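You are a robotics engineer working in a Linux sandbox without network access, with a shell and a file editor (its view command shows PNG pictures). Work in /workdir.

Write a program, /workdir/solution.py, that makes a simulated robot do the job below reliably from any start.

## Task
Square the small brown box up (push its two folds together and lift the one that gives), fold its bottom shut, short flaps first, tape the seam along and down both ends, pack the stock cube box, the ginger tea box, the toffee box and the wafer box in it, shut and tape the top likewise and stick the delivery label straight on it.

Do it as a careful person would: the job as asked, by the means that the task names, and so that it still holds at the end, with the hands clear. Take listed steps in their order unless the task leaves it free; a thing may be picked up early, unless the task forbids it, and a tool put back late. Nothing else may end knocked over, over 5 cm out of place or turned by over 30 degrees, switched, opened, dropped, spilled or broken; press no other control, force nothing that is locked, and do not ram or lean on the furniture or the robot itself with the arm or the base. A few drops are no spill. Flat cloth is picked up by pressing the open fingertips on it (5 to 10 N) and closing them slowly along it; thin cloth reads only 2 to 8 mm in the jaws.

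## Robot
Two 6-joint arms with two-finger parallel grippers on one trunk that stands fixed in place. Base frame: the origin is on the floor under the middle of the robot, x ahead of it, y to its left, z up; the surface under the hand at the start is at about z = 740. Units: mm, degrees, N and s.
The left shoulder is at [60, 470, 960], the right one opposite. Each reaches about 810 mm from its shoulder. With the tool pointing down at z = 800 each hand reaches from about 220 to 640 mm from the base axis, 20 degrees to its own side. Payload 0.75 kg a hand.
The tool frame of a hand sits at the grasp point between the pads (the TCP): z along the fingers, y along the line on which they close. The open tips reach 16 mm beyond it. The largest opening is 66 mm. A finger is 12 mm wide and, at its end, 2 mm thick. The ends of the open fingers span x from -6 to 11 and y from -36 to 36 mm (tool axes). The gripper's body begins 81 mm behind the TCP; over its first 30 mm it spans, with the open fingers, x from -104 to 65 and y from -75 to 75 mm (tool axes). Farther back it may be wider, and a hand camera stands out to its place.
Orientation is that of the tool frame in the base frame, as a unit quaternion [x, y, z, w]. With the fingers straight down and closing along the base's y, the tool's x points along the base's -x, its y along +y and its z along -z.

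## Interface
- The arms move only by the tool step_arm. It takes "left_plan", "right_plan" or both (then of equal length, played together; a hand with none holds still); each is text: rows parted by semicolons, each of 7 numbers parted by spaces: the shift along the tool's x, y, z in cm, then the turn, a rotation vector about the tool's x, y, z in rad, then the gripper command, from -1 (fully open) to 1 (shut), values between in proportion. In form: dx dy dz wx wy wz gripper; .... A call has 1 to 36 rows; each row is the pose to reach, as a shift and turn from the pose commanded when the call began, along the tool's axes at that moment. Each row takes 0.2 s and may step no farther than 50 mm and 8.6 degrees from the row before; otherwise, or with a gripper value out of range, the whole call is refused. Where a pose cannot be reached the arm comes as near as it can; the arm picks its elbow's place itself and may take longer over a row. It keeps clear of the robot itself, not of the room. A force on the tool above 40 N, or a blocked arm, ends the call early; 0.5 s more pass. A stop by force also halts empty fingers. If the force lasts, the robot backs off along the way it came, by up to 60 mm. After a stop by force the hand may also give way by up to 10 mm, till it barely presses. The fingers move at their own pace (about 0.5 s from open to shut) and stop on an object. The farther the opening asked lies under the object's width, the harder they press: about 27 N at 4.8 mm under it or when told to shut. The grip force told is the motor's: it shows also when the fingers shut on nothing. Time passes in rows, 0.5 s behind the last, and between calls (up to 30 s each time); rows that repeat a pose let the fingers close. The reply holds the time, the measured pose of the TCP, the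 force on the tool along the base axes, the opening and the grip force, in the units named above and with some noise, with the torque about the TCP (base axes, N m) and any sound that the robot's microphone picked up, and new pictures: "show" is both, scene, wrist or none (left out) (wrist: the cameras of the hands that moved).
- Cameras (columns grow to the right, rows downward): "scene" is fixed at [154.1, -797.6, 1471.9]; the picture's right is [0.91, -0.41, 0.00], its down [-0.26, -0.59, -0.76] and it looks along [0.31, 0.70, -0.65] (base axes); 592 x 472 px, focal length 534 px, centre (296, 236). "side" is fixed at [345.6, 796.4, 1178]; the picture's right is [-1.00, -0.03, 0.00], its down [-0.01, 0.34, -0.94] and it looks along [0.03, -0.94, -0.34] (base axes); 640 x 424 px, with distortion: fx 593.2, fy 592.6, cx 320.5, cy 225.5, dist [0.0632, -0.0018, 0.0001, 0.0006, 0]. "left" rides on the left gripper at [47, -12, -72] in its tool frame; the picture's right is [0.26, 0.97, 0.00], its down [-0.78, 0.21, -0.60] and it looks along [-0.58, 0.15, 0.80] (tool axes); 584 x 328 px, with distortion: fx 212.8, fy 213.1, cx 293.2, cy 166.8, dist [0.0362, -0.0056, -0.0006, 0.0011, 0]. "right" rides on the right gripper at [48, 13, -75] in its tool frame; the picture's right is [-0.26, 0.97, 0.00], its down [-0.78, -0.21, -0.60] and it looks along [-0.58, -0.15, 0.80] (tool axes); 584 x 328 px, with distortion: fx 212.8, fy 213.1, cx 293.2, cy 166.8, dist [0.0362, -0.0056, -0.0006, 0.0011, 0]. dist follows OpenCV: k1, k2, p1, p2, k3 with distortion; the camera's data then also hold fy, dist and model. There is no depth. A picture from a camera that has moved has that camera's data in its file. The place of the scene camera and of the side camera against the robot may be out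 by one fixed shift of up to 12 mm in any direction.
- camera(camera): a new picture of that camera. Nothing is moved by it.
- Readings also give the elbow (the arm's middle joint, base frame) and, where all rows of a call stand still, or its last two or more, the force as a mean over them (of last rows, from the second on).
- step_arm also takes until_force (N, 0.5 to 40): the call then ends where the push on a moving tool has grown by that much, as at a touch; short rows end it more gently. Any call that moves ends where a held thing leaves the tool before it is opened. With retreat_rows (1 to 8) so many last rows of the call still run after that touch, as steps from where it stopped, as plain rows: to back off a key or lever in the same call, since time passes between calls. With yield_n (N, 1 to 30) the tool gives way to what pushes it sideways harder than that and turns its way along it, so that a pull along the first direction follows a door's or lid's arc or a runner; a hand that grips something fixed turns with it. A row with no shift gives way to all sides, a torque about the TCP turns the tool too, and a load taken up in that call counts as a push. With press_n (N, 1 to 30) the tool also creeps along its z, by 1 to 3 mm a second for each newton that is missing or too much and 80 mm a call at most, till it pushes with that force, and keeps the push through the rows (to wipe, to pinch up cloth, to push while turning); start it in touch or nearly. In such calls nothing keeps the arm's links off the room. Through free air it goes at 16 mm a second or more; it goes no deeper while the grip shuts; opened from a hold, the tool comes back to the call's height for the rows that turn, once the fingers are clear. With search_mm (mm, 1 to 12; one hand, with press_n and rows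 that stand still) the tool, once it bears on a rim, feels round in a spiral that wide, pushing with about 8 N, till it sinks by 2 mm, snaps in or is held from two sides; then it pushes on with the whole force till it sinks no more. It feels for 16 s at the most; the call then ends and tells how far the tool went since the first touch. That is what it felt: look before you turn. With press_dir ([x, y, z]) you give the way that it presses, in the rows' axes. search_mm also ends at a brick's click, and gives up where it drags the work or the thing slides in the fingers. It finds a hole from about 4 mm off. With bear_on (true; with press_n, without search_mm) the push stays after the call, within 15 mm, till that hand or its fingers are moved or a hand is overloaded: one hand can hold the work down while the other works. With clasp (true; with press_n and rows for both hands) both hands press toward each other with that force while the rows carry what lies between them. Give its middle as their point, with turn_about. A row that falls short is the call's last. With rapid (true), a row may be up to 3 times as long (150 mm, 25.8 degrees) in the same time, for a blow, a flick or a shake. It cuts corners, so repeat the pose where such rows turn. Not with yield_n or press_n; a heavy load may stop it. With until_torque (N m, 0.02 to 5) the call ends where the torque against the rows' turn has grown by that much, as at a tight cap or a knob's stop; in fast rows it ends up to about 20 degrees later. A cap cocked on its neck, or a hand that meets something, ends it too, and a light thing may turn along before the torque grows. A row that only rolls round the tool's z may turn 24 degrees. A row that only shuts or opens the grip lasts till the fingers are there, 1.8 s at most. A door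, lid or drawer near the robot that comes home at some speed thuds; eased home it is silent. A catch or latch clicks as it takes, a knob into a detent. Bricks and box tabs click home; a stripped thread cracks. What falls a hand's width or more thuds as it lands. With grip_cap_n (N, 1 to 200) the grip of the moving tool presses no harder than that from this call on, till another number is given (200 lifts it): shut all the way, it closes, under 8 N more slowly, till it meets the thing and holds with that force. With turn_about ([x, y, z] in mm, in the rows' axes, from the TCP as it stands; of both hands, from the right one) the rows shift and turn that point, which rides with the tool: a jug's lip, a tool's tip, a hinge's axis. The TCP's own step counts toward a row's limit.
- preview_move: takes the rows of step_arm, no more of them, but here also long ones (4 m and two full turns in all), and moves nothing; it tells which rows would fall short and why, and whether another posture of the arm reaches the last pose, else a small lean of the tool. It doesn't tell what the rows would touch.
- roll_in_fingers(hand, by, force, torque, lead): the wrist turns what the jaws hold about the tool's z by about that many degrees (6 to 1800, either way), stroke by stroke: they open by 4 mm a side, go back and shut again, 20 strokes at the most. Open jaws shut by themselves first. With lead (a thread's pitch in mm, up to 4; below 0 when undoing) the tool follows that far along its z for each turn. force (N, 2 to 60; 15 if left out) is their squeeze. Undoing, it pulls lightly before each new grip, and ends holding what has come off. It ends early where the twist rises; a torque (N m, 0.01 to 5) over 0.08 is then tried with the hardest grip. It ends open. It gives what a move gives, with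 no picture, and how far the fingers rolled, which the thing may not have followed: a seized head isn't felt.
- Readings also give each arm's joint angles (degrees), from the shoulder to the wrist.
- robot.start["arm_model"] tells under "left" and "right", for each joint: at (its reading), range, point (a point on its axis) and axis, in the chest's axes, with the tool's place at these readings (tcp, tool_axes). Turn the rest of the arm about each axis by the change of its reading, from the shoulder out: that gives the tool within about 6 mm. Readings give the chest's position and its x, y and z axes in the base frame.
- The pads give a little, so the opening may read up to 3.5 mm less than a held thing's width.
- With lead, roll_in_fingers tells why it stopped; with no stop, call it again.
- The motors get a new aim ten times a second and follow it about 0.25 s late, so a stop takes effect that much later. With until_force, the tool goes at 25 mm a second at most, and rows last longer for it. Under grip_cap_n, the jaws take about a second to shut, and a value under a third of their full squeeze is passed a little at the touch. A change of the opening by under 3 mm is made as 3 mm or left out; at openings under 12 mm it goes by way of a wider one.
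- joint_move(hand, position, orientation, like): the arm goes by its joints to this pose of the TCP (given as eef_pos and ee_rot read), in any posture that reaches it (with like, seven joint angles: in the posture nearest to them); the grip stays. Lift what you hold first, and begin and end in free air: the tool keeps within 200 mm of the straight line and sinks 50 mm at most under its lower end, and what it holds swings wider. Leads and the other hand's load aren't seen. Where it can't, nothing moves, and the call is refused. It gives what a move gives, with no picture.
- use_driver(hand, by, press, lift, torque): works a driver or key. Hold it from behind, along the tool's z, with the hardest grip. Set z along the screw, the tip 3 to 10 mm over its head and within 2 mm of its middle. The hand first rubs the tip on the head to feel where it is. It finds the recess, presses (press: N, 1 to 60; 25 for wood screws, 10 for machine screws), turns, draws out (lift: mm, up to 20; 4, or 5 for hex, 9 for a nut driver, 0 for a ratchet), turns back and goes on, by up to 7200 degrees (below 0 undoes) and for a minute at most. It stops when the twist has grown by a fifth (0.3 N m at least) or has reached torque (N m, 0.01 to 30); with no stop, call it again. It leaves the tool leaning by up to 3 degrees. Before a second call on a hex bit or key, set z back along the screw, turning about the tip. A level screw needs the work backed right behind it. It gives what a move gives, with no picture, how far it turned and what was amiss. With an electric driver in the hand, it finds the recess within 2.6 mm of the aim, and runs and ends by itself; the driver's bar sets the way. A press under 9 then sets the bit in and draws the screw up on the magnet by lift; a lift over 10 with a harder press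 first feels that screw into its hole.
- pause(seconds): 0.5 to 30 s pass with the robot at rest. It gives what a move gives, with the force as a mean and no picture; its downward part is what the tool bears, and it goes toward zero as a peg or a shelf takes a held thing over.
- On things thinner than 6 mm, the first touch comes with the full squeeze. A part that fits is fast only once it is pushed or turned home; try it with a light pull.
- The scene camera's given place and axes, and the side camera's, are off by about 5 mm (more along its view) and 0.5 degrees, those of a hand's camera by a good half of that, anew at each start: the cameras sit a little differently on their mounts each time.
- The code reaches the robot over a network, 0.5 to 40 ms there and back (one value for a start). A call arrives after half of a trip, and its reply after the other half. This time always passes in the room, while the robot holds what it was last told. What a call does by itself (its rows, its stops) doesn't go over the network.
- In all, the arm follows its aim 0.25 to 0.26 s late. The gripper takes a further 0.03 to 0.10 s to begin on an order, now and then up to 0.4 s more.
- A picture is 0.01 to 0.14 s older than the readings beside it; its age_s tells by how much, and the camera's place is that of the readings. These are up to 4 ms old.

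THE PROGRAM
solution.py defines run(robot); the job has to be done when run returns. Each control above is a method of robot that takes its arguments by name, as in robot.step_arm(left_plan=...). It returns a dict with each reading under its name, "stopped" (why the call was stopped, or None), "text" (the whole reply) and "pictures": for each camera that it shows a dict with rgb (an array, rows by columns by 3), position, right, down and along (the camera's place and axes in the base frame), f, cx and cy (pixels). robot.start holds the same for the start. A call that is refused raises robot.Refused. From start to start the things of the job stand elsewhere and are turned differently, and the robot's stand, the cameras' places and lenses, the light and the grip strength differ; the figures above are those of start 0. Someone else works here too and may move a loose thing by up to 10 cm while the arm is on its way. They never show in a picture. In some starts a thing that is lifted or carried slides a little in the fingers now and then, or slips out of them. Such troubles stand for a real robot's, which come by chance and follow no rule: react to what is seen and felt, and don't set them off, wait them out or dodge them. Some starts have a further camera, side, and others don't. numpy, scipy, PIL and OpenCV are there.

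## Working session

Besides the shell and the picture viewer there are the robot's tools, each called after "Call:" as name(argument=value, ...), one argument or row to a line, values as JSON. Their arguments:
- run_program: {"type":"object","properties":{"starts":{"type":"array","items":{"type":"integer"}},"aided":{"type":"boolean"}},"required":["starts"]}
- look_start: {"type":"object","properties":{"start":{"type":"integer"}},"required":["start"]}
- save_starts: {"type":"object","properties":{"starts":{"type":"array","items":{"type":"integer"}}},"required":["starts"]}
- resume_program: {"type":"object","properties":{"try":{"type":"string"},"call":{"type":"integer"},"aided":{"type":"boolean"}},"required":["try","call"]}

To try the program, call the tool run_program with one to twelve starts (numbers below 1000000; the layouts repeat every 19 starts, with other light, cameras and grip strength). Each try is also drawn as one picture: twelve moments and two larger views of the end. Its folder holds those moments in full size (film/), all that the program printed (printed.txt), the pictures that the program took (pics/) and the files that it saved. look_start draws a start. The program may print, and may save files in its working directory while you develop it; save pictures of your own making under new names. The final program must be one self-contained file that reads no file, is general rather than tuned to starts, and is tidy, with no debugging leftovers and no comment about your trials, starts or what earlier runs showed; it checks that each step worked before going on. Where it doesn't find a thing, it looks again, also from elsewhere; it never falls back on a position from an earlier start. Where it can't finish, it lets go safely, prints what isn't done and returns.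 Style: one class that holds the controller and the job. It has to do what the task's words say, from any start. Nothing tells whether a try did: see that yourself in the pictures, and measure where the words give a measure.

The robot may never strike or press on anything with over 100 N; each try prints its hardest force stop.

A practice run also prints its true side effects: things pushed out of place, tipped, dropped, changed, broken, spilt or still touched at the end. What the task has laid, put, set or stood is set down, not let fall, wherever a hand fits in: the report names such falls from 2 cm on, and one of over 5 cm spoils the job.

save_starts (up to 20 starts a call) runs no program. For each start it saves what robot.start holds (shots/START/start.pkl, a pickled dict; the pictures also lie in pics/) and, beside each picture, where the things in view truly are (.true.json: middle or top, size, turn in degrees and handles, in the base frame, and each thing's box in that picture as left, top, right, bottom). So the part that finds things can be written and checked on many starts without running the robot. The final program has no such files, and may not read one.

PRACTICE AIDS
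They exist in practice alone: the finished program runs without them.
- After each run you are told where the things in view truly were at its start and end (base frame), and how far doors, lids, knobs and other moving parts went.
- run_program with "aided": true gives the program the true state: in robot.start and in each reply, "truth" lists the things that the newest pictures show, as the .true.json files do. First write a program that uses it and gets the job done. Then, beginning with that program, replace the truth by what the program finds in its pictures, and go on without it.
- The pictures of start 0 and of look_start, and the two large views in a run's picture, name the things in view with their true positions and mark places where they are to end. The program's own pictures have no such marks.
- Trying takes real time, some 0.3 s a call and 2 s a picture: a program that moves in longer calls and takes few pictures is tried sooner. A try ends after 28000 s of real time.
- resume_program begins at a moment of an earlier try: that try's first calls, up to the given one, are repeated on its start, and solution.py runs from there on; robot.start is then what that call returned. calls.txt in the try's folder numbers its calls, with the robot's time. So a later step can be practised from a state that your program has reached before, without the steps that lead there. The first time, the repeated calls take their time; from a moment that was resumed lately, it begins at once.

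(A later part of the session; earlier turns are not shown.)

```bash
cd /workdir && sed -n 40,395p src/c_ctrl.py
```

```text
        self.random = np.random.default_rng(0)
        # Calibration: joint offsets, shift of the arm's base, pose of the camera on the hand.
        self.offset = {h: np.zeros(6) for h in SIDE}
        self.base = {h: np.zeros(3) for h in SIDE}
        self.mount = dict(MOUNT)
        self.cast = {}
        self.dazzled = {h for h in SIDE if np.percentile(robot.start['pictures'][h]['rgb'], 65) > 230}
        # Control: wanted joint readings, their last direction, a correction, and the pose last commanded.
        self.wanted = {h: self.joints(h) for h in SIDE}
        self.way = {h: np.zeros(6) for h in SIDE}
        self.trim = {h: np.zeros(6) for h in SIDE}
        self.load = {h: np.zeros(4) for h in SIDE}
        self.command = {h: forward(h, q - lag(h, q, 0, self.load[h])) for h, q in self.wanted.items()}
        self.opening = {h: OPEN for h in SIDE}
        self.adrift = set()
        # The room: each thing's numbers and blocks, balls round what each hand holds, and the hands that are at work.
        self.known = {}
        self.stance = 'flat'
        self.table = None
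        self.solids = {'stand': [block(pose(), [-200, -800, 700], [STAND, 800, 836])],
                       'shoulders': [block(pose(p), [-90, -90, -150], [ahead, 90, top])
                                     for p in SHOULDER.values() for ahead, top in ((80, 50), (108, -70))]}
        self.held = {h: np.zeros((0, 4)) for h in SIDE}
        self.holding = {}
        self.busy = set()
        self.heard = ''
        # The job: the places of box, gun and label, how gun and label are held, what is packed and what has fallen.
        self.bench = self.filling = self.gun_home = self.laid = self.grip = self.pinch = None
        self.seat = np.zeros(5)
        self.packed, self.dropped = {}, {}
        self.setbacks = 0

    # -------------------------------------------------------------- where the arms are

    def joints(self, hand):
        return np.radians(np.delete(self.reading[hand + '_joint angles'], 2))

    def tool(self, hand, q):
        return shifted(forward(hand, q + self.offset[hand]), self.base[hand])

    def at(self, hand):
        return self.tool(hand, self.joints(hand))

    def aim(self, hand):
        return self.tool(hand, self.wanted[hand])

    def pressing(self, hand, direction):
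        """How far a hand is held back from its aim: about 2 mm for each newton."""
        return (self.aim(hand) - self.at(hand))[:3, 3] @ direction

    def postures(self, hand, T):
        found = [q - self.offset[hand] for q in inverse(hand, shifted(T, -self.base[hand]))]
        return [q for q in found if (q > JOINT_LOW).all() and (q < JOINT_HIGH).all()]

    def balls(self, hand, path, opening=None, held=None):
        """Centres (postures x balls x 3) and radii of the balls round an arm, its hand and its load."""
        if opening is None:
            opening = self.reading[hand + '_width'] if hand in self.holding else self.opening[hand]
        points, _, R = chain(hand, np.atleast_2d(path) + self.offset[hand])
        points = points + self.base[hand]
        local = np.vstack([hand_balls(hand, opening), self.held[hand] if held is None else held])
        share = np.linspace(.15, 1, 6)[:, None]
        fore = points[:, 4:5] + share * (points[:, 2:3] - points[:, 4:5])
        centres = points[:, 5:6] + local[:, :3] @ R.transpose(0, 2, 1)
        return np.concatenate([centres, fore], 1), np.r_[local[:, 3], [36] * 6]

    def obstacles(self, ignore=()):
        return [solid for name in self.solids if name not in ignore for solid in self.solids[name]]

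    def arm_gap(self, hand, path):
        """For each posture, the distance to the other arm."""
        (centres, radii), (theirs, sizes) = self.balls(hand, path), self.balls(OTHER[hand], self.wanted[OTHER[hand]])
        square = (centres ** 2).sum(-1)[..., None] + (theirs[0] ** 2).sum(-1) - 2 * centres @ theirs[0].T
        return ((np.sqrt(np.maximum(square, 0)) - sizes).min(-1) - radii).min(1)

    def clearance(self, hand, path, ignore=(), opening=None, held=None):
        """For each posture, the least distance to the table, the things on it and the other arm."""
        centres, radii = self.balls(hand, path, opening, held)
        room = np.full(centres.shape[:2], 999.0) if 'table' in ignore else centres[..., 2] - TABLE
        for solid in self.obstacles(ignore):
            room = np.minimum(room, block_distance(centres, solid))
        room = (room - radii).min(1)
        return room if 'arm' in ignore else np.minimum(room, self.arm_gap(hand, path) - 15)

    # -------------------------------------------------------------- planning

    def follow(self, hand, q, poses, counts):
        """The joint path from q along straight lines through poses, or None if the arm cannot follow."""
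        path, start = [q], self.tool(hand, q)
        for T, count in zip(poses, counts):
            done, step = 0.0, 1 / count
            while done < 1 - 1e-9:
                found = self.postures(hand, between(start, T, min(1, done + step)))
                found = [f for f in found if np.abs(f - path[-1]).max() < .25]
                if found:
                    path.append(found[0])
                    done, step = done + step, min(2 * step, 1 / count)
                elif step * count > .2:
                    step /= 2
                else:
                    return None
            start = T

    @staticmethod
    def counts(start, poses, mm, deg):
        steps = [apart(A, B) for A, B in zip([start] + poses, poses)]
        return [max(1, math.ceil(max(far / mm, turn / deg))) for far, turn in steps]

    def ways(self, hand, poses):
        """The joint paths, one for each posture of the wrist that can do it, through these poses."""
        counts = self.counts(poses[0], poses[1:], 30, 7)
        paths = [self.follow(hand, q, poses[1:], counts) for q in self.postures(hand, poses[0])]
        return [p for p in paths if p is not None]

    @staticmethod
    def ease(path):
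        """Degrees to spare along a path: to the joint ends, a stretched elbow and a straight wrist."""
        return math.degrees(min((path - JOINT_LOW).min(), (JOINT_HIGH - path).min(), path[:, 2].min() - .4,
                                np.abs(path[:, 4]).min() + .05))

    def rate(self, hand, poses, ignore=(), opening=None, held=None, load=None):
        """The merit (BEST at most) of the best joint path through poses, and that path."""
        best = (-999, None)
        for path in self.ways(hand, poses):
            spare = STRENGTH - burden(hand, path, self.load[hand] if load is None else load)[:, 1].max()
            ease = min(self.ease(path), 10 * spare)
            room = self.clearance(hand, path, (*ignore, 'arm'), opening, held).min()
            merit = min(ease, 15) + min(room, 12) + 4 * min(ease - 4, 0) + 4 * min(room - 1, 0)
            merit -= .3 * np.abs(path[0] - self.wanted[hand]).sum()
            best = max(best, (merit, path), key=lambda r: r[0])
        return best

    @staticmethod
    def best(options, merit):
        """Of options (cost, ...), the one whose merit less its cost is greatest, without its cost; and its merit."""
        score, found = -9999, (None, -999)
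        for cost, *option in sorted(options, key=lambda o: o[0]):
            if score >= BEST - 2 - cost:
                break
            value = merit(*option)
            if value - cost > score:
                score, found = value - cost, (option, value)
        return found

    def choose(self, hand, script, options, ignore=(), opening=None):
        """The poses that a script gives for the best of its options, and their merit."""
        option, merit = self.best(options, lambda *o: self.rate(hand, script(*o), ignore, opening)[0])
        return script(*option), merit

    def route(self, hand, start, goal):
        """Corners of a joint path between two postures that keeps clear of everything and spares load and shoulder.

        What the hand holds stays over the table.
        """
        ends, scale = np.array([start, goal]), np.array([500, 500, 400, 200, 250, 120])
        at_ends, margin = self.clearance(hand, ends), 22

        def length(a, b):
            return np.linalg.norm((a - b) * scale, axis=-1)

        def lever(path):
            return np.abs(np.cross(self.load[hand][:3], chain(hand, path)[2][:, 2])[:, 1]).max()

        def strain(path):
            return burden(hand, path, self.load[hand])[:, 1].max()

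        def overhang(path):
            x, y, _ = chain(hand, path)[0][:, 5].T
            return max(self.table[0] + 45 - x.min(), y.max() + 45 - self.table[1], 0) if hand in self.holding else 0

        def free(a, b):
            path = np.vstack([np.linspace(c, d, int(length(c, d) / 12) + 2)
                              for c, d in itertools.pairwise(crossing(a, b))])
            if lever(path) > max(lever(ends) + 1, 16) or strain(path) > max(strain(ends) + .05, STRENGTH - 1) \
                    or overhang(path) > overhang(ends) + 3 + 30 * (22 - margin):
                return False
            needed = np.minimum((at_ends - 2 + margin / 150 * length(path[:, None], ends)).min(1), margin)
            return (self.clearance(hand, path) >= needed).all()

        if free(start, goal):
            return [start, goal]
        trees = [[[start]], [[goal]]]
        for attempt in range(1600):
            mine, theirs, margin = trees[attempt % 2], trees[1 - attempt % 2], min(22, 28 - attempt / 70)
            branch = mine[self.random.integers(len(mine))]
            new = branch[-1] + self.random.uniform(0, .4) * (theirs[0][0] - branch[-1])
            new = new + (self.random.normal(size=6) - [0, 1, .5, 0, 0, 0]) * self.random.uniform(20, 110) / scale
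            new = np.clip(new, np.maximum(JOINT_LOW, [-1, -.9, .5, -9, -9, -9]),
                          np.minimum(JOINT_HIGH, [1.8, 9, 2.7, 9, 9, 9]))
            if abs(new[4]) < .2 or not free(branch[-1], new):
                continue
            mine.append(branch + [new])
            nearest = min(theirs, key=lambda b: length(b[-1], new) * self.random.uniform(.6, 1))
            if free(new, nearest[-1]):
                corners = (mine[-1] + nearest[::-1])[::1 - 2 * (attempt % 2)]
                short = [0]
                while short[-1] < len(corners) - 1:
                    short.append(next(k for k in range(len(corners) - 1, short[-1], -1)
                                      if k == short[-1] + 1 or free(corners[short[-1]], corners[k])))
                return [corners[k] for k in short]
        raise RuntimeError('the %s arm has no free way' % hand)

    # -------------------------------------------------------------- moving

    def call(self, control, **arguments):
        """Calls one of the robot's controls, and keeps its readings and what was heard."""
        reply = getattr(self.robot, control)(**arguments)
        if 'clock' in reply:
            self.reading = reply
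        self.heard += ''.join(line for line in reply['text'].split('\n') if line.startswith('heard'))
        return reply

    def play(self, paths, **options):
        """Plays joint paths of equal length, aiming past sag and friction, and tells whether the arms kept to them.

        After a mere jolt it goes on.
        """
        first = stops = 0
        while first < len(next(iter(paths.values()))):
            plans = {hand + '_plan': self.rows(hand, path[first:first + 36]) for hand, path in paths.items()}
            reply = self.call('step_arm', **plans, **options)
            if not reply['stopped'] and 'out of reach' not in reply['text']:
                first, paths = first + 36, {hand: self.as_gone(hand, path) for hand, path in paths.items()}
                continue
            jolt = re.search(r'row (\d+).*(held thing left|passed its limit)', reply['text'])
            first, stops = first + (int(jolt[1]) - 1 if jolt else 0), stops + 1
            harmless = jolt and stops < 3 and all(
                not self.lost(hand) and apart(self.at(hand), self.tool(hand, path[first]))[0] < 30
                for hand, path in paths.items())
            for hand in paths:
                q = self.wanted[hand] = self.joints(hand)
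                self.command[hand] = forward(hand, q - .5 * lag(hand, q, 0, self.load[hand]))
                self.way[hand], self.trim[hand] = np.zeros(6), np.zeros(6)
            for hand in SIDE:
                self.anchor(hand)
            if not reply['stopped']:
                return False
            if not harmless:
                raise RuntimeError('a move was %s' % reply['stopped'])
        return True

    def as_gone(self, hand, path):
        """A nearly straight wrist may bend the other way instead of rolling round. Then the path goes on that way."""
        rolled = (self.joints(hand) - self.wanted[hand]) * [0, 0, 0, 1, 0, 1]
        if abs(rolled[3]) > np.pi / 2:
            bent = np.array([*path, self.wanted[hand]]) * [1, 1, 1, 1, -1, 1]
            *path, self.wanted[hand] = bent + np.pi * np.sign(rolled)
        return path

    def anchor(self, hand):
        """Rows build on the last command, which a stop leaves in doubt: this sets it anew, if the robot allows it."""
        aim = self.wanted[hand] + self.trim[hand] - lag(hand, self.wanted[hand], self.way[hand], self.load[hand])
        T = forward(hand, aim)
        try:
            self.call('joint_move', hand=hand, like=np.insert(np.degrees(aim), 2, 0).tolist(),
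                      position=T[:3, 3].tolist(), orientation=Rotation.from_matrix(T[:3, :3]).as_quat().tolist())
            self.command[hand] = T
            self.adrift.discard(hand)
        except self.robot.Refused:
            self.adrift.add(hand)

    def rows(self, hand, path):
        """The plan for step_arm that takes an arm along a joint path."""
        origin, rows = inv(self.command[hand]), []
        for q in path:
            self.way[hand] = np.clip(self.way[hand] + np.degrees(q - self.wanted[hand]) / .1, -1, 1)
            self.wanted[hand] = q
            self.trim[hand] = self.trim[hand] * (self.trim[hand] * self.way[hand] > 0)
            aim = forward(hand, q + self.trim[hand] - lag(hand, q, self.way[hand], self.load[hand]))
            far, turn = apart(self.command[hand], aim)
            self.command[hand] = between(self.command[hand], aim, 1 / max(far / 49, turn / 8.4, 1))
            step = origin @ self.command[hand]
            gripper = 1 if hand in self.holding else 1 - 2 * self.opening[hand] / OPEN
            rows.append(' '.join('%.6f' % v for v in (*step[:3, 3] / 10, *rotvec(step[:3, :3]), gripper)))
        return ';'.join(rows)

    def move(self, targets, mm=24, deg=5, **options):
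        """Moves hands along straight lines, each to a pose or through a list of poses, mm and deg a row."""
        targets = {h: [T] if isinstance(T, np.ndarray) else list(T) for h, T in targets.items()}
        counts = np.max([self.counts(self.aim(h), T, mm, deg) for h, T in targets.items()], 0)
        paths = {h: [self.wanted[h]] for h in targets}
        for leg, count in enumerate(counts):
            for count in (count, 2 * count, 4 * count):
                legs = {h: self.follow(h, paths[h][-1], [T[leg]], [count]) for h, T in targets.items()}
                if any(p is None for p in legs.values()):
                    raise RuntimeError('a move is out of reach')
                if len({len(p) for p in legs.values()}) == 1:
                    break
            for hand, path in legs.items():
                paths[hand] += list(path[1:]) + [path[-1]] * (max(map(len, legs.values())) - len(path))
        if not self.play({h: p[1:] for h, p in paths.items()}, **options):
            raise RuntimeError('an arm could not follow')

    def travel(self, hand, goal, tries=3):
        """Takes an arm round whatever is in its way to a posture, more slowly if it carries something.

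        With a load that would tip, the wrist changes sides where the forearm is level.
        """
        self.trim[hand], ends, path = np.zeros(6), [self.wanted[hand], goal], []
        pace = .65 if hand in self.holding else 1
        if self.load[hand][:3].any() and ends[0][4] * goal[4] < 0:
            ends[1:1] = [np.r_[.3, -.35, 2.15, np.sign(q[3:5]) * [1.57, .2], .5 - 1.57 * np.sign(q[3])] for q in ends]
        stops = [q for a, b in zip(ends[::2], ends[1::2]) for q in self.route(hand, a, b)]
        for a, b in [leg for pair in itertools.pairwise(stops) for leg in itertools.pairwise(crossing(*pair))]:
            poses = [forward(hand, q) for q in np.linspace(a, b, 13)]
            far, turn = 12 * np.max([apart(*pair) for pair in itertools.pairwise(poses)], 0)
            count = math.ceil(max(far / 36, turn / 6.8, np.abs(a - b).max() / .2, .5) / pace)
            shares = (.3, *range(1, count), count - .3) if np.delete(a - b, 4).any() else ()
            path += [a + (b - a) * k / count for k in (*shares, count)]
        if not self.play({hand: path + [goal]}) or not np.allclose(self.wanted[hand], goal):
            if tries == 1:
                raise RuntimeError('the %s arm could not follow' % hand)
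            self.travel(hand, goal, tries - 1)
        elif hand in self.adrift:
            self.anchor(hand)

    def go_to_any(self, hand, postures, plain=0):
        """Travels to the nearest of some postures; plain is how much it counts that the forearm is not rolled."""
        self.travel(hand, min(postures, key=lambda q: np.abs(q - self.wanted[hand]).sum() + plain * abs(q[3])))

    def park(self, hand):
        rest = pose([300, 450 * SIDE[hand], 1090], rot(EY, -25) @ DOWN)
        rests = [rest @ pose(R=rot(UP, roll)) for roll in range(0, 360, 45)]
        self.go_to_any(hand, [q for T in rests for q in self.postures(hand, T)])

    def reach(self, hand, poses, ignore=()):
        """Travels to the first of some poses, in the posture from which the rest are best followed."""
        merit, path = self.rate(hand, poses, ignore)
        if merit < WORST:
            raise RuntimeError('the %s hand cannot get at its work' % hand)
        if OTHER[hand] not in self.busy and self.arm_gap(hand, path).min() < 50:
            self.park(OTHER[hand])
        self.travel(hand, path[0])

    def settle(self, *hands):
        """Makes up for what friction still holds the joints back."""
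        for hand in hands:
            error = self.wanted[hand] - self.joints(hand)
            self.trim[hand] = self.trim[hand] + np.where(error * self.way[hand] > 0, error, 0)
        self.play({h: [self.wanted[h]] for h in hands})

    def bear(self, hand, force):
        """Lowers a hand till it bears down with this force, and gives how far. The arm is stiffer close in."""
        step = max(1.2, (np.linalg.norm((self.aim(hand)[:3, 3] - SHOULDER[hand])[:2]) / 300) ** 2)
        for count in range(1, 16):
            self.move({hand: shifted(self.aim(hand), -step * UP)})
            if self.reading[hand + '_contact_force'][2] > force:
                return count * step
        raise RuntimeError('the %s hand finds nothing to bear on' % hand)

    def jaws(self, hand, opening, rows=2, **options):
        """Opens or shuts a hand where it is, and gives the opening that it comes to."""
        self.opening[hand] = opening
        self.play({hand: [self.wanted[hand]] * rows}, **options)
        return self.reading[hand + '_width']
```

```bash
cd /workdir && ./lg 101_start241 346 366 | cut -c1-200; echo ...; ./lg 101_start241 470 548 | cut -c1-220
```

```text
fit 346 put/unmoved:1436 [ 367.4 -240.3 4.4 -1.4 -2.4 -22.5 5.4 -21.3] hits [104] of [116] doubt 0.6
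347 pack/put:1438 R [413 -264 829] e[1 -1 1] F[0 1 1] w51.1 ginge [421 -275 807] y4 t18
348 put/settle:1439 R [412 -264 828] e[1 -1 0] F[0 0 0] w51.1
349 pack/put:1440 R [414 -265 796] e[0 0 1] F[-1 1 4] w51.1 ginge [422 -276 774] y4 t18
350 put/jaws:1442 R [414 -266 796] e[0 -1 1] F[1 1 1] w61.0 g0 ginge [422 -279 767] y4 t0
351 pack/put:1443 R [402 -241 993] e[0 -1 0] F[0 0 -1] w61.0
MARK 7 call 352
fit 354 see/fit:1301 [ 368.5 -240.3 4.3 -1.5 2.7 -12.8 1.1 -24.3] hits [102] of [118] doubt 0.5
SAW upright [368 -240 4 -1 3 -13 1 -24] error [-3 2 0]
fit 356 see/fit:1301 [490.6 14.6 1.6 0. ] hits [65] of [65] doubt 0.4
SAW toffee box [491 15 2 0] error [-1 7 1]
TROUBLE 356 pack 3 of the goods RuntimeError('the right hand cannot get at its work') ['pack:1889', 'lift_goods:1484', 'take:1420', 'plan:1409', 'reach:1094']
MARK T357 call 357
fit 361 see/fit:1301 [ 369.1 -242.9 4. -1.3 4.3 -10. 1.3 -24.3] hits [111] of [129] doubt 0.5
SAW upright [369 -243 4 -1 4 -10 1 -24] error [-2 -1 0]
fit 364 see/fit:1301 [492.2 11.6 1.6 0. ] hits [58] of [58] doubt 0.4
SAW toffee box [492 12 2 0] error [0 4 1]
366 lift_goods/take:1421 L [447 8 804] e[0 -2 5] F[-3 4 2]
...
470 shut/fold_in:1975 R [365 -177 832] e[3 0 5] F[1 1 6] ltf 92 rtf 104
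471 shut/fold_in:1976 L [383 -54 939] e[-1 -1 3] F[-1 0 1] w65.8
472 shut/fold_in:1977 L [358 -108 915] e[3 -1 13] F[-3 7 6] ftf 35
473 shut/fold_in:1978 R [324 -158 957] e[-1 -1 1] F[-1 -1 -2] ltf 88 rtf 82
474 shut/fold_in:1979 L [351 -121 903] e[2 -2 16] F[-4 6 7] w65.7 ftf 47 rtf 85
475 shut/fold_in:1981 L [366 -91 974] e[1 0 -2] F[0 0 -2] w65.8 ftf 36 rtf 82 small [398 -60 792] y-31 t90 stock [335 -67 762] y149 t0 ginge [384 -192 767] y-27 t0 toffe [294 -139 763] y152 t0 wafer [426 -120 766] y151 t
476 shut/fold_in:1982 L [335 99 1004] e[0 0 -2] F[4 -3 -1] w65.8
fit 479 see/fit:1301 [ 360.8 -122.7 -29.9 -2.5 85.1 39. 85.1 -6.8] hits [109] of [122] doubt 0.3
SAW upright [361 -123 -30 -3 85 39 85 -7] error [-1 5 1]
481 shut/fold:1937 R [362 -230 933] e[1 -1 3] F[1 1 2]
482 shut/fold:1938 R [394 -171 864] e[2 2 9] F[3 3 5] btf 88 ftf 28 rtf 90 small [403 -62 792] y-30 t90 stock [338 -71 762] y147 t0 ginge [387 -190 767] y-29 t0 toffe [294 -141 763] y150 t0 wafer [431 -120 766] y149 t0
484 seal/shut:2000 L [349 -108 861] e[6 -9 40] F[-1 2 17] w65.8 btf 90 ftf 90 ltf 90
485 seal/shut:2001 R [362 -225 954] e[0 0 -1] F[2 2 -1]
fit 487 seal/shut/<genexpr>/see/fit:1301 [ 360.5 -127.1 -30.8 -1.5 89.7 90.7 90.7 91.1] hits [119] of [135] doubt 0.5
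SAW upright [361 -127 -31 -2 90 91 91 91] error [-4 1 -1]
fit 489 see/fit:1301 [ 400.9 -661.3 20.1 0. ] hits [102] of [105] doubt 0.2
SAW tape gun [401 -661 20 0] error [6 3 0]
fit 492 see/fit:1301 [ 400.3 -658.6 20.4 0. ] hits [122] of [126] doubt 0.1
SAW tape gun [400 -659 20 0] error [5 5 0]
494 take_gun/take:1421 R [368 -689 810] e[0 1 2] F[1 -1 1] w43.5
495 take/settle:1422 R [367 -689 806] e[0 1 -2] F[-1 -1 1] w43.5
fit 496 take/unmoved:1423 [ 400.2 -658.3 20.5 0. ] hits [131] of [158] doubt 0.1
497 take_gun/take:1424 R [366 -688 764] e[-1 2 -2] F[0 -1 2] w43.5
498 take/jaws:1425 R [367 -688 764] e[-1 2 -1] F[0 -1 3] w21.8 g33 red t [395 -661 769] y19 t1
> 498 stopped in row 1 (right hand): the force on the tool passed its limit at 40 N (the readings are from after the stop)
499 jaws/anchor:1118 L [349 -108 861] e[6 -9 40] F[1 -1 16] w65.8 g0
500 jaws/anchor:1118 R [366 -688 764] e[0 0 0] F[0 0 0] w21.8 g33
501 take/jaws:1425 R [368 -690 766] e[0 0 0] F[1 0 -1] w21.8 g33
502 tape/take_gun:2100 R [349 -724 826] e[0 1 1] F[-2 5 -1] w21.8 red t [389 -735 832] y-13 t60
503 tape/take_gun:2100 R [347 -737 885] e[-1 0 -2] F[1 -2 -7] w21.8 red t [387 -752 889] y-9 t78
504 reach/travel:1097 R [624 -480 1130] e[1 -1 -4] F[5 -2 -6] w21.8 red t [635 -509 1163] y-55 t80
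505 reach/travel:1097 R [508 -322 1152] e[1 0 -1] F[5 1 -3] w21.8 red t [491 -300 1121] y106 t83
506 reach/travel:1097 R [484 -330 1174] e[-4 1 1] F[-1 0 -4] w21.8 red t [483 -333 1127] y92 t96
507 reach/travel:1097 R [624 -279 938] e[-1 0 -1] F[-5 2 -4] w21.8 red t [600 -282 896] y148 t90
509 tape/roll:2109 R [627 -278 879] e[-2 0 0] F[-6 -1 -2] w21.8 phi 150 t90 roller [137 -7 21] fk [133 0 18] box [4 1 0]
510 roll_on/roll:2109 R [616 -277 885] e[7 -11 6] F[12 -4 -5] w21.9 phi 148 t91 roller [131 -10 19] fk [126 1 18] box [4 1 0]
> 510 heard: rip
511 roll_on/roll:2109 R [620 -277 897] e[1 -5 1] F[-6 0 -1] w21.9 phi 156 t90 roller [125 -12 58] fk [119 -1 58] box [4 1 0]
512 roll_on/roll:2109 R [630 -279 881] e[0 0 2] F[1 -1 -3] w21.9 phi 150 t90 roller [142 -9 23] fk [136 0 22] box [4 1 0]
513 roll_on/roll:2109 R [614 -277 884] e[7 -12 4] F[14 -4 -7] w22.2 phi 147 t91 roller [130 -14 16] fk [123 1 18] box [4 1 0]
514 roll_on/roll:2109 R [616 -274 899] e[1 -4 3] F[-1 0 -5] w22.3 phi 156 t91 roller [122 -13 60] fk [114 -1 64] box [4 1 0]
515 roll_on/roll:2109 R [631 -279 880] e[0 0 0] F[1 0 -3] w22.2 phi 150 t90 roller [143 -12 20] fk [135 1 24] box [4 1 0]
516 roll_on/roll:2109 R [613 -276 885] e[9 -13 5] F[14 -5 -6] w22.4 phi 147 t91 roller [130 -14 18] fk [120 1 23] box [4 1 0]
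517 roll_on/roll:2109 R [618 -278 900] e[6 -10 5] F[5 -3 -6] w23.0 phi 150 t91 roller [131 -13 43] fk [119 0 59] box [4 1 0]
518 tape/roll:2109 R [526 -217 1037] e[0 0 -2] F[6 1 -6] w21.8 phi 109 t90 roller [106 -6 79] fk [104 0 78] box [5 1 0]
520 land/roll:2109 R [448 -171 1037] e[1 -1 12] F[4 0 3] w21.8 phi 96 t90 roller [55 -5 66] fk [55 6 63] box [5 1 0]
> 520 heard: snap, rip, rip
521 seal/tape:2162 L [413 -78 860] e[7 -8 41] F[-3 3 17] w65.8
522 tape/roll:2109 R [321 -95 1035] e[1 0 10] F[3 2 1] w21.8 phi 96 t90 roller [-93 -4 65] fk [-94 6 62] box [5 1 0]
> 522 heard: rip, rip, rip, rip
523 tape/roll:2109 R [155 -17 1004] e[1 0 -1] F[2 -3 -3] w21.8 phi 48 t93 roller [-126 -7 56] fk [-126 1 58] box [5 1 0]
524 tape/roll:2109 R [109 46 917] e[0 -1 1] F[1 -4 -2] w21.8 phi 13 t78 roller [-129 -8 55] fk [-129 0 60] box [5 1 0]
526 roll_on/roll:2109 R [115 39 909] e[-12 3 3] F[-7 7 -6] w21.9 phi 15 t79 roller [-122 -7 45] fk [-122 0 49] box [5 1 0]
> 526 heard: rip
527 roll_on/roll:2109 R [126 42 891] e[-7 2 1] F[-3 0 -2] w21.9 phi 20 t76 roller [-122 -6 11] fk [-121 1 17] box [5 1 0]
> 527 heard: rip
528 seal/tape/cut/<genexpr>/roll:2109 R [190 -28 967] e[-4 3 1] F[-3 6 -6] w22.1 phi 60 t93 roller [-127 -1 2] fk [-121 3 4] box [5 1 0]
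> 528 heard: snap
529 tape/roll:2109 R [163 -13 1009] e[2 -2 -2] F[0 -1 -8] w22.1 phi 59 t92 roller [-156 -4 45] fk [-150 0 47] box [5 1 0]
530 seal/tape:2169 L [416 11 939] e[0 0 -1] F[4 -3 -2] w65.8
531 reach/travel:1097 R [451 -260 1197] e[0 -1 -1] F[0 1 -3] w21.8 red t [448 -253 1151] y95 t94
532 reach/travel:1097 R [533 -600 1141] e[0 0 -2] F[-4 3 -5] w21.8 red t [508 -572 1149] y108 t78
533 reach/travel:1097 R [353 -737 894] e[0 1 -1] F[-2 5 -2] w21.8 red t [394 -751 901] y-8 t77
534 reach/travel:1097 R [347 -738 887] e[0 0 -1] F[-2 5 -2] w21.8 red t [388 -751 890] y-8 t78
535 put_back/put:1438 R [356 -662 767] e[1 -1 1] F[1 -2 -2] w21.8 red t [395 -663 770] y-20 t1
536 put/settle:1439 R [355 -662 766] e[0 0 0] F[0 -1 -1] w21.8
537 put_back/put:1440 R [367 -690 765] e[-1 0 -1] F[-2 3 -2] w21.8 red t [395 -662 769] y20 t0
538 put/jaws:1442 R [367 -690 765] e[-1 0 -1] F[-3 4 1] w43.8 g0
539 put_back/put:1443 R [366 -692 876] e[-1 -2 0] F[1 1 -3] w43.8
TAPED 1 False
TROUBLE 545 shut and tape the top RuntimeError('the tape has gaps') ['seal:2213']
MARK T546 call 546
```

```bash
cd /workdir && sed -n 345,665p src/g_job.py
```

```text
            if len(inside):
                free = [place for place in itertools.product((1, -1), repeat=2) if place not in self.packed]
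                self.packed[max(free, key=inside.mean(0)[:2].dot)] = name
                del self.solids[name]
            else:
                self.see(self.dropped[name], name)
            del self.dropped[name]
        if self.dropped:
            self.find_gun()

    # -------------------------------------------------------------- shutting and taping

    def fold(self, flap):
        """Folds an upper flap with the right hand, which stays on it, and gives that hand's way."""
        x = self.known[self.stance]
        way, _ = self.folding_right(self.stance, x, flap, 0 if flap == RIGHT else x[3])
        self.opening['right'] = 0
        self.reach('right', way, ('box',))
        self.move({'right': way[1]}, mm=15)
        self.move({'right': way[2:]}, mm=7)
        return way

    def note_flaps(self, angles):
        self.note(self.stance, with_flaps(self.known[self.stance], angles))

    def fold_short_flaps(self):
        """Folds each short flap past level. If it pushes the box away instead, it is folded again after the other."""
        lowest = self.known[self.stance][[4 + LEFT, 4 + RIGHT]].min()
        if lowest < -12:
            self.bend_long_flaps(partial(raising, start=lowest), 5)
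        for flap in (NEAR, FAR, NEAR, FAR):
            if self.known[self.stance][4 + flap] < 52:
                self.slide(self.bench - CREEP * (self.known[self.stance][3] > 7), 24)
                before, way = self.box(), self.fold(flap)
                self.move({'right': [way[-3], shifted(way[-3], 100 * UP)]})
                self.note_flaps({flap: 68})
                self.see('right', self.stance, otherwise={flap: 10})
                if apart(before, self.box())[0] > 26:
                    self.note_flaps({flap: 20})
        if self.known[self.stance][[4 + NEAR, 4 + FAR]].min() < 45:
            raise RuntimeError('the short flaps do not stay folded')

    def line_up(self, within):
        """Slides the box to where it is shut, the more exactly the worse the arms get at it where it stands."""
        merit = least(self.sealing(self.stance, self.known[self.stance])) - 10 * self.setbacks
        self.slide(self.bench, within if merit > 3 else 15 if merit > -10 else 9)

    def fold_in(self):
        """Folds the short upper flaps, and the left one over them so that it keeps them down."""
        self.fold_short_flaps()
        self.line_up(22)
        x = self.known[self.stance]
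        fold, hold = self.folding_left(self.stance, x, x[3])[0], holding_short(self.box())
        self.together({'left': fold, 'right': hold}, (OPEN, OPEN))
        self.move({'right': hold[1]})
        self.move({'right': hold[2:]}, mm=6, deg=3)
        self.move({'right': shifted(hold[3], -np.clip(2 + 1.5 * self.pressing('right', -UP), 2, 11) * UP)}, mm=3)
        self.move({'left': fold[1]}, mm=15)
        self.move({'left': fold[2:6]}, mm=7)
        self.move({'right': [shifted(hold[3], 30 * UP), back(shifted(hold[3], 30 * UP), 100)]})
        self.move({'left': fold[6]}, mm=7)
        jammed = self.pressing('left', -UP) > 24
        self.move({'left': fold[11 if jammed else 7:]}, mm=7 if jammed else 10)
        self.move({'left': shifted(fold[-1], [-30, 190, 30])})
        if jammed:
            self.note_flaps({NEAR: 50, FAR: 50} if self.setbacks % 2 else {})
            raise RuntimeError('the long flap has jammed on a short one')
        self.note_flaps({NEAR: 85, FAR: 85, LEFT: 43})
        self.see('right', self.stance)

    def shut(self):
        """Folds the upper flaps, and leaves the left hand holding them down."""
        if self.known[self.stance][[4 + NEAR, 4 + FAR]].mean() < 76 or self.known[self.stance][4 + LEFT] < 20:
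            self.fold_in()
        self.line_up(40)
        self.fold(RIGHT)
        self.note_flaps({RIGHT: 90})
        self.busy = {'right'}
        hold, _ = self.closing(self.box())
        self.opening['left'] = OPEN
        self.reach('left', hold, ('box',))
        self.move({'left': hold[1:]}, mm=7)
        self.move({'right': shifted(self.aim('right'), self.box()[:3, :3] @ [0, -60, 100])})
        self.busy = {'left'}
        self.note_flaps(dict.fromkeys(range(4), 90))
        level = 33 < self.pressing('left', -UP) < 48
        if not level or all(self.see('right', self.stance, otherwise={RIGHT: a})[4 + RIGHT] < 70 for a in (45, 90)):
            raise RuntimeError('the long flaps are not down')

    def see_gun(self, again=False):
        """Finds how the gun sits in the jaws: roughly by its colours, then by its edges. It seldom slides again."""
        def gun(s):
            return shifted(about([2, 0, 4], UP, s[4]) @ about([2, 0, 4], EY, s[0]), s[1:4]) @ inv(gun_grip(11))

        def misfit(s, width):
            pixels = project(view, self.mount['right'], apply(gun(s), GUN_EDGES))
            misses = map_coordinates(to_edge, pixels.T[::-1], order=1, cval=1.3 * width)
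            slid = again * min((((s - self.seat) / [.8, 1, 2, 1, 9]) ** 2).sum(), 30)
            return slid + ((s / [20, 3, 2, 3, 1.5]) ** 2).sum() - np.exp(-(misses / width) ** 2).sum()
        view = self.picture('right')
        slopes = [cv2.Sobel(1000 * view['logs'], -1, *axis).astype(np.int16) for axis in ((1, 0), (0, 1))]
        to_edge = cv2.distanceTransform(255 - cv2.Canny(*slopes, 110, 260, L2gradient=True), cv2.DIST_L2, 0)
        rough = self.search([view], lambda s: gun_model(self.at('right') @ gun(s)),
                            [np.r_[a, 2, 0, 0, 1] for a in range(-42, 31, 6)], [3, 3, 2, 0, 0])
        fits = [rough + [a, x + a / 2, y, z + a, 0]
                for a in range(-8, 9, 2) for x, y, z in itertools.product((-2, 0, 2), repeat=3)]
        for width, count in ((5, 14), (3, 8), (1.7, 4)):
            fits = sorted(fits, key=partial(misfit, width=width))[:count] + [self.seat]
            fits = [minimize(misfit, s, width, options=dict(eps=.03, maxiter=25)).x for s in fits]
        found = min(fits, key=partial(misfit, width=1.7))
        self.seat = found if misfit(found, 1.7) < -.3 * len(GUN_EDGES) else rough
        self.grip = inv(gun(self.seat * [1, 1, 1, 1, 0]))

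    def find_gun(self):
        """Finds the gun, and brings it to its place if it has fallen or lies where it cannot be taken for taping."""
        def merit(x):
            return self.choose('right', partial(gun_picking, x, 15), GUN_LIFTS, ('tape gun', 'table'), 44)[1]
        x = self.see('right', 'tape gun')
        if self.gun_home is None or 'tape gun' not in self.dropped and np.abs(x - self.gun_home).max() > 35:
            shifts = [(11 + abs(ahead) / 20 + abs(turn) / 3, x + [ahead, 0, turn, 0])
                      for ahead in (0, 30, -30) for turn in (0, 9, 16, 22, -12)]
            (self.gun_home,), _ = self.best([(0, x)] + shifts, merit)
        for _ in range(6):
            x = self.known['tape gun']
            away = wrap(self.gun_home - x, np.array([9999, 9999, 360, 9]))
            if np.abs(away / [2, 2, 1, .1]).max() < (8 if merit(x) > 0 else 3):
                break
            self.dropped['tape gun'] = 'right'
            if not self.fetch_gun(x, away):
                self.rake_gun(x)
        if self.known['tape gun'][3] > .5:
            raise RuntimeError('the tape gun does not lie on its side')
        self.dropped.pop('tape gun', None)

    def fetch_gun(self, x, away):
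        """Draws the gun to its place, or lifts it there if it must be turned round or over; tells whether it could."""
        def way(script, *option):
            return script(self.known['tape gun'], *option)
        drawing = [(along / 10 + abs(slant) / 6 - turn / 60, x + away, along, slant, turn) for turn in (180, 0)
                   for along, slant in ((0, 0), (0, 24), (40, -15), (90, -25), (90, 0), (100, 32))]
        hanging = [(abs(along - 70) / 5 + abs(slant) / 5 + abs(around) / 90, AT_HAND, along, slant, turn, around)
                   for along in (70, 90, 45) for slant in (0, 20, -20)
                   for turn in (0, 180) for around in (0, 360, -360)]
        free = x[3] < .5 and abs(away[2]) < 115 and self.gun_room(x, away) > -5
        means = (free, gun_drawing, drawing, 100), (x[3] < 1.5, gun_hanging, hanging, 15)
        for suits, script, options, force in means:
            if suits and self.choose('right', partial(way, script), options, ('tape gun', 'table'), 44)[1] > -12:
                self.draw('right', 'tape gun', partial(way, script), options, 22, 44, force)
                return True
        return False

    def gun_room(self, x, step):
        """The gun's least distance from the box while it is drawn from x by a step."""
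        return min(gap(solid, self.solids['box'])
                   for share in (.3, .6, 1) for solid in gun_solids(x + share * step)[2:])

    def rake_gun(self, x):
        """Drags the gun by its roll to where it can be gripped. If it stands on edge, this tips it over."""
        top = apply(gun_pose(x), ROLL) + 25 * UP
        if x[3] > 1.5:
            across = gun_pose(x)[:3, 2]
            self.drag('tape gun', top + 29 * UP - 14 * across, -85 * across, range(-180, 180, 30), 10)
        else:
            def merit(pull):
                return max(self.rate('right', dragging(top + 22 * unit(pull), pull, turn), ('tape gun', 'table'), 0)[0]
                           for turn in range(-180, 180, 30)) + min(self.gun_room(x, np.r_[pull, 0]), 0)
            pulls = [rot(UP, toward) @ EX * 110 for toward in range(0, 360, 30)]
            (pull,), _ = self.best([(math.dist(x[:2] + pull[:2], AT_HAND[:2]) / 8, pull) for pull in pulls], merit)
            self.drag('tape gun', top + 22 * unit(pull), pull, range(-180, 180, 30), 11)
        self.see('right', 'tape gun')

    def take_gun(self):
        """Brings the gun to the far end of the box, and tells whether it sits well enough in the hand to tape with."""
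        course = partial(self.course, self.stance, self.known[self.stance])
        self.find_gun()
        costs = {slant: 38 - slant - course(gun_grip(slant))[1] for slant in (15, 11, 7)}
        options = [(costs[slant] + cost, slant, *lift) for slant in costs for cost, *lift in GUN_LIFTS]
        self.take('right', 'tape gun', lambda *o: gun_picking(self.known['tape gun'], *o), options, 22, 44, 100)
        G = gun_pose(self.known['tape gun'])
        self.grip = inv(G) @ self.aim('right') @ pose((inv(self.aim('right')) @ self.at('right'))[:3, 3] * [1, 0, 1])
        self.held['right'], self.load['right'] = gun_load(self.grip)
        self.move({'right': self.holding['right'][1][3:]}, mm=8, deg=3)
        self.reach('right', course(self.grip)[0], ('box',))
        self.see_gun()
        return any(path[0, 4] * self.wanted['right'][4] > 0 and self.ease(path) > 3
                   for path in self.ways('right', course(self.grip)[0]))

    def roll(self, steps, mm=6, pried=0):
        """Takes the gun through some steps, and gives what was heard: tape rips as it is laid, and snaps when cut."""
        grip, self.heard = about(self.grip[:3, 3], UP, pried) @ self.grip, ''
        self.move({'right': [taping(self.box(), *step) @ grip for step in steps]}, mm=mm, deg=3)
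        return self.heard

    def pried(self, width):
        """The degrees by which the gun has given way, from how far it pries the jaws open beyond this width."""
        return np.clip(4.7 * (self.reading['right_width'] - width), 0, 18)

    def roll_on(self, steps, width):
        """Rolls along an end of the box, again and harder till the tape takes, and gives where the roller met it."""
        before, (x, *first), (_, *last) = steps
        end = np.sign(x)
        for harder in (0, 3, 6):
            taken = 'rip' in self.roll([before, (x - end * harder, *first)], 4, -end * self.pried(width))
            pried = -end * self.pried(width)
            gun = self.at('right') @ inv(self.grip) @ about(self.grip[:3, 3], UP, -pried)
            wall, _, z = apply(inv(self.box()) @ gun, ROLLER)
            aim = wall - end * (11 + harder)
            if 'rip' in self.roll([(aim, z + 5, *first[1:]), (aim, *last)], 4, pried) and taken or harder == 6:
                return wall
            self.roll([(before[0] + 5 * end, *last), (before[0] + 5 * end, *first)], 8, pried)

    def land(self, steps, width):
        """Sets the roller on the seam and rolls it on, again and farther in if it catches behind the flaps' ends."""
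        *down, last = steps
        for farther in (0, 12, 24):
            self.roll([*[(x - farther, *rest) for x, *rest in down], last])
            if self.pried(width) < 6:
                return
        raise RuntimeError('the roller has caught on the box')

    def cut(self, steps, width):
        """Tips the blade onto the tape, deeper each time until it snaps, and tells whether it did."""
        return any('snap' in self.roll([(x + deeper, *rest) for x, *rest in steps], 6, self.pried(width))
                   for deeper in (0, 4, 8))

    def tape(self):
        """Runs the gun up the far end, along the seam and down the near end, and cuts the tape there."""
        for _ in range(2):
            if self.take_gun():
                break
            self.put_back('right')
        else:
            raise RuntimeError('the tape gun keeps slipping')
        steps, width = taping_steps(self.stance, self.grip), self.reading['right_width']
        self.roll(steps['come'], mm=10)
        farther = .7 * np.clip(self.roll_on(steps['up'], width) - 126, -10, 5)
        self.note(self.stance, np.r_[apply(self.box(), farther * EX)[:2], self.known[self.stance][2:]])
        self.roll(steps['over'])
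        self.see_gun(again=True)
        steps = taping_steps(self.stance, self.grip)
        self.land(steps['start'], width)
        aside, _ = self.choose('left', partial(holding_aside, self.aim('left'), self.box()),
                               [(turn / 2, turn) for turn in range(0, 33, 8)], ('box',))
        self.move({'left': aside[1:]}, mm=10)
        self.roll(steps['along'])
        self.roll(steps['round'])
        self.see_gun(again=True)
        self.roll_on(steps['down'], width)
        cut = self.cut(steps['cut'], width)
        self.roll(steps['off'], mm=10)
        self.move({'left': [aside[2], back(aside[2], 100)]})
        self.busy.clear()
        self.put_back('right')
        if not cut:
            raise RuntimeError('the tape was not cut')

    def taped(self, end, looks=3):
        """Whether there is tape down the far (1) or near end (-1), or along the seam (0). Glare may spoil one look."""
        B = self.box()
        if end:
            points = np.linspace([113.5 * end, 0, 43], [113.5 * end, 0, 21], 6)
            slant, headings = (30, 55), heading(-end * B[:3, 0]) + np.array([-35, 35])
        else:
            points, slant, headings = np.linspace([-95, 0, TOP], [95, 0, TOP], 20), (10, 45), (0, 360)
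        places = self.viewpoints('right', apply(B, points.mean(0)), (180, 280), slant, ('box',), headings, 22, 1000)
        if not len(places):
            raise RuntimeError('the tape is not to be seen')
        self.opening['right'], seen, found, tried = OPEN, False, False, []
        for _ in range(looks):
            self.go_to_any('right', [q for q in places if all(np.abs(q - p)[:3].max() > .2 for p in tried)] or places)
            tried.append(self.wanted['right'])
            view = self.picture('right')
            pixels = np.array([project(view, self.camera(view), apply(B, points + y * EY))
                               for y in (-7, 7, -52, 52)]).T[::-1]
            hue = map_coordinates(cv2.blur(view['layers'][0] - view['layers'][1], (3, 3)), pixels, order=1)
            light = np.log(map_coordinates(view['layers'][2], pixels, order=1) + .02)
            visible = map_coordinates(view['colours'] != COLOURS.index('hidden'), pixels, order=0).all(1)
            browner, brighter = (shade[:, :2].min(1) - shade[:, 2:].max(1) for shade in (hue, light))
            seen, found = seen | visible, found | visible & ((browner > .12) | (brighter > .1))
            if found.sum() > .8 * max(seen.sum(), len(points) / 2):
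                return True
        return False

    def seal(self):
        """Shuts and tapes the upper end of the box, unless that is found done."""
        folded = self.known[self.stance][4 + RIGHT] > 30
        self.see('right', self.stance, otherwise={LEFT: 50, RIGHT: 50} if folded else None)
        if folded:
            if all(map(self.taped, (1, 0, -1))):
                return
            self.note_flaps({LEFT: 50, RIGHT: 50})
        self.shut()
        self.tape()
        if not all(map(self.taped, (1, 0, -1))):
            raise RuntimeError('the tape has gaps')

    # -------------------------------------------------------------- the label

    def labelling(self):
        """The left hand's ways to peel the label off and lay it on the box, its pinch on it, and their merit."""
        def ways(turn, side, aside):
            feeder, pinch = lying(self.known['feeder'], FEEDER_HEIGHT), label_grip(turn, side, 90)
            return peeling(feeder, label_grip(turn, side, 72)), laying(self.box() @ pose([0, aside, TOP]), pinch), pinch

        def merit(*option):
            return least(self.rate('left', way, (touched,), 26)[0]
                         for way, touched in zip(ways(*option), ('feeder', 'box')))
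        options = [(abs(turn + 15) / 5 + aside / 10, turn, side, aside)
                   for turn in (0, -15, -25, -35, -45) for side in (1, -1) for aside in (0, 12, 25)]
        option, found = self.best(options, merit)
        return *ways(*option), found

    def peel(self):
        """Takes the label from its feeder; the box makes way if it has to."""
        self.see('right' if 'left' in self.dazzled else 'left', 'feeder')
        if self.labelling()[3] < GOOD:
            self.see('right', 'upright')
            self.slide(self.filling)
        way, _, pinch, _ = self.labelling()
        self.opening['left'] = 26
        self.reach('left', way, ('feeder',))
```

```bash
cd /workdir; sed -n 665,800p src/g_job.py
```

```text
        self.reach('left', way, ('feeder',))
        self.settle('left')
        self.move({'left': way[1]}, mm=6)
        self.jaws('left', 0)
        self.move({'left': way[2:]}, mm=6)
        self.pinch = pinch

    def label_error(self):
        """The label's pose as seen from the place where it should lie."""
        self.note('label', [*self.laid[:2, 3], heading(self.laid[:, 0]), 12])
        return inv(self.laid) @ lying(self.see('right', 'label'), self.laid[2, 3])

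    def lay_label(self):
        """Lays the label on the box without letting go of it. As it may stick, it is not lifted again."""
        self.busy = {'left'}
        self.see('right', 'upright')
        places = [(aside / 10, self.box() @ pose([0, aside, TOP])) for aside in (0, 12, 25)]
        (place,), _ = self.best(places, lambda place: self.rate('left', laying(place, self.pinch), ('box',))[0])
        lay, self.held['left'] = laying(place, self.pinch), np.array([[0, 0, 65, 50.]])
        self.reach('left', lay, ('box',))
        self.held['left'] = np.zeros((0, 4))
        if not self.unmoved('right', 'upright'):
            raise RuntimeError('the box has been moved')
        self.move({'left': lay[1:3]}, mm=6, deg=3)
        self.laid = place

    def fix_label(self):
        """Slides the label straight, presses its far end on and lets go of it."""
        for askew in (2, 3)[self.setbacks // 2:]:
            error = self.label_error()
            if np.less(apart(error, pose()), (18, askew)).all():
                break
            self.pinch = inv(between(pose(), error, min(1, 10 / apart(error, pose())[1]))) @ self.pinch
            self.move({'left': laying(self.laid, self.pinch)[2]}, mm=4, deg=1.5)
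        lay = laying(self.laid, self.pinch)
        self.dab([38])
        self.opening['left'], self.pinch = 14, None
        self.move({'left': [lay[3], lay[3]]})
        self.move({'left': lay[4]}, mm=4)
        self.move({'left': lay[5]})
        self.busy.clear()
        self.move({'right': shifted(self.aim('right'), 35 * UP)})

    def label(self):
        """Peels, lays, straightens and presses on the label, from wherever a setback has left that."""
        if self.laid is None:
            if self.pinch is None:
                self.peel()
            self.lay_label()
        if self.pinch is not None:
            self.fix_label()
        self.dab([14, -14, -42])
        self.move({'right': shifted(self.aim('right'), 60 * UP)})
        if np.greater(apart(self.label_error(), pose()), (30, 6)).any():
            raise RuntimeError('the label lies askew')

    def dab(self, spots):
        """Presses the label on at some spots along it, and stays on the last."""
        way, _ = self.choose('right', partial(dabbing, self.laid, spots), [(0, 1), (0, -1)], ('box',), 36)
        self.opening['right'] = 36
        self.reach('right', way, ('box',))
        self.move({'right': way[1:]}, mm=6)

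    # -------------------------------------------------------------- the whole job

    def let_go(self):
        """Draws the hands back from what they touch and sets down what they hold. One with the laid label stays."""
        self.busy = set() if self.pinch is None or self.laid is None else {'left'}
        hands = [hand for hand in SIDE if hand not in self.busy]
        for hand in hands:
            width = self.reading[hand + '_width']
            if self.lost(hand):
                name = self.unload(hand)
                self.dropped[name] = hand
                self.note(name, np.r_[self.at(hand)[:2, 3], self.known[name][2:]])
                self.jaws(hand, OPEN, grip_cap_n=200)
            elif hand not in self.holding and width > self.opening[hand] + 1.5:
                self.jaws(hand, min(width + 25, OPEN), grip_cap_n=200)
            ways = [shifted(back(self.at(hand), far), up * UP) for far, up in ((50, 40), (0, 60), (50, 0))]
            ways = [T for T in ways if self.follow(hand, self.wanted[hand], [T], [6]) is not None]
            if ways and self.clearance(hand, self.wanted[hand])[0] < 20:
                self.move({hand: ways[0]}, mm=10)
        for hand in list(self.holding):
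            self.put_back(hand)
        for hand in hands:
            self.park(hand)

    def steps(self):
        return [('find the things', self.survey),
                ('square the box', self.square),
                ('stand it up', self.stand_up),
                ('shut and tape its bottom', self.seal),
                ('turn it over', self.turn_over),
                *[('pack %d of the goods' % count, partial(self.pack, count)) for count in (1, 2, 3, 4)],
                ('shut and tape the top', self.seal),
                ('stick the label on', self.label),
                ('clear the hands', self.let_go)]

    def attempt(self, what, step):
        """Runs a step, and tells whether it worked."""
        try:
            step()
            return True
        except Exception as trouble:
            print('Could not %s: %s.' % (what, trouble))
            return False

    def recover(self):
        """Clears the hands and looks for what has fallen. That may fall again, so each look begins with empty hands."""
        for _ in range(4):
            if self.attempt('let go', self.let_go) and self.attempt('find what has fallen', self.find_fallen):
                return
        self.attempt('let go', self.let_go)

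    def work(self):
        """Does the steps in their order. After a setback it recovers and tries that step again."""
        steps = self.steps()
        for k, (what, step) in enumerate(steps):
            for self.setbacks in range(5):
                if self.attempt(what, step):
                    break
                self.recover()
            else:
                self.opening['left'], self.pinch = OPEN, None
                self.attempt('let go', self.let_go)
                print('Not done: %s.' % ', '.join(what for what, _ in steps[k:]))
                return
        print('The box is packed, taped and labelled.')
```

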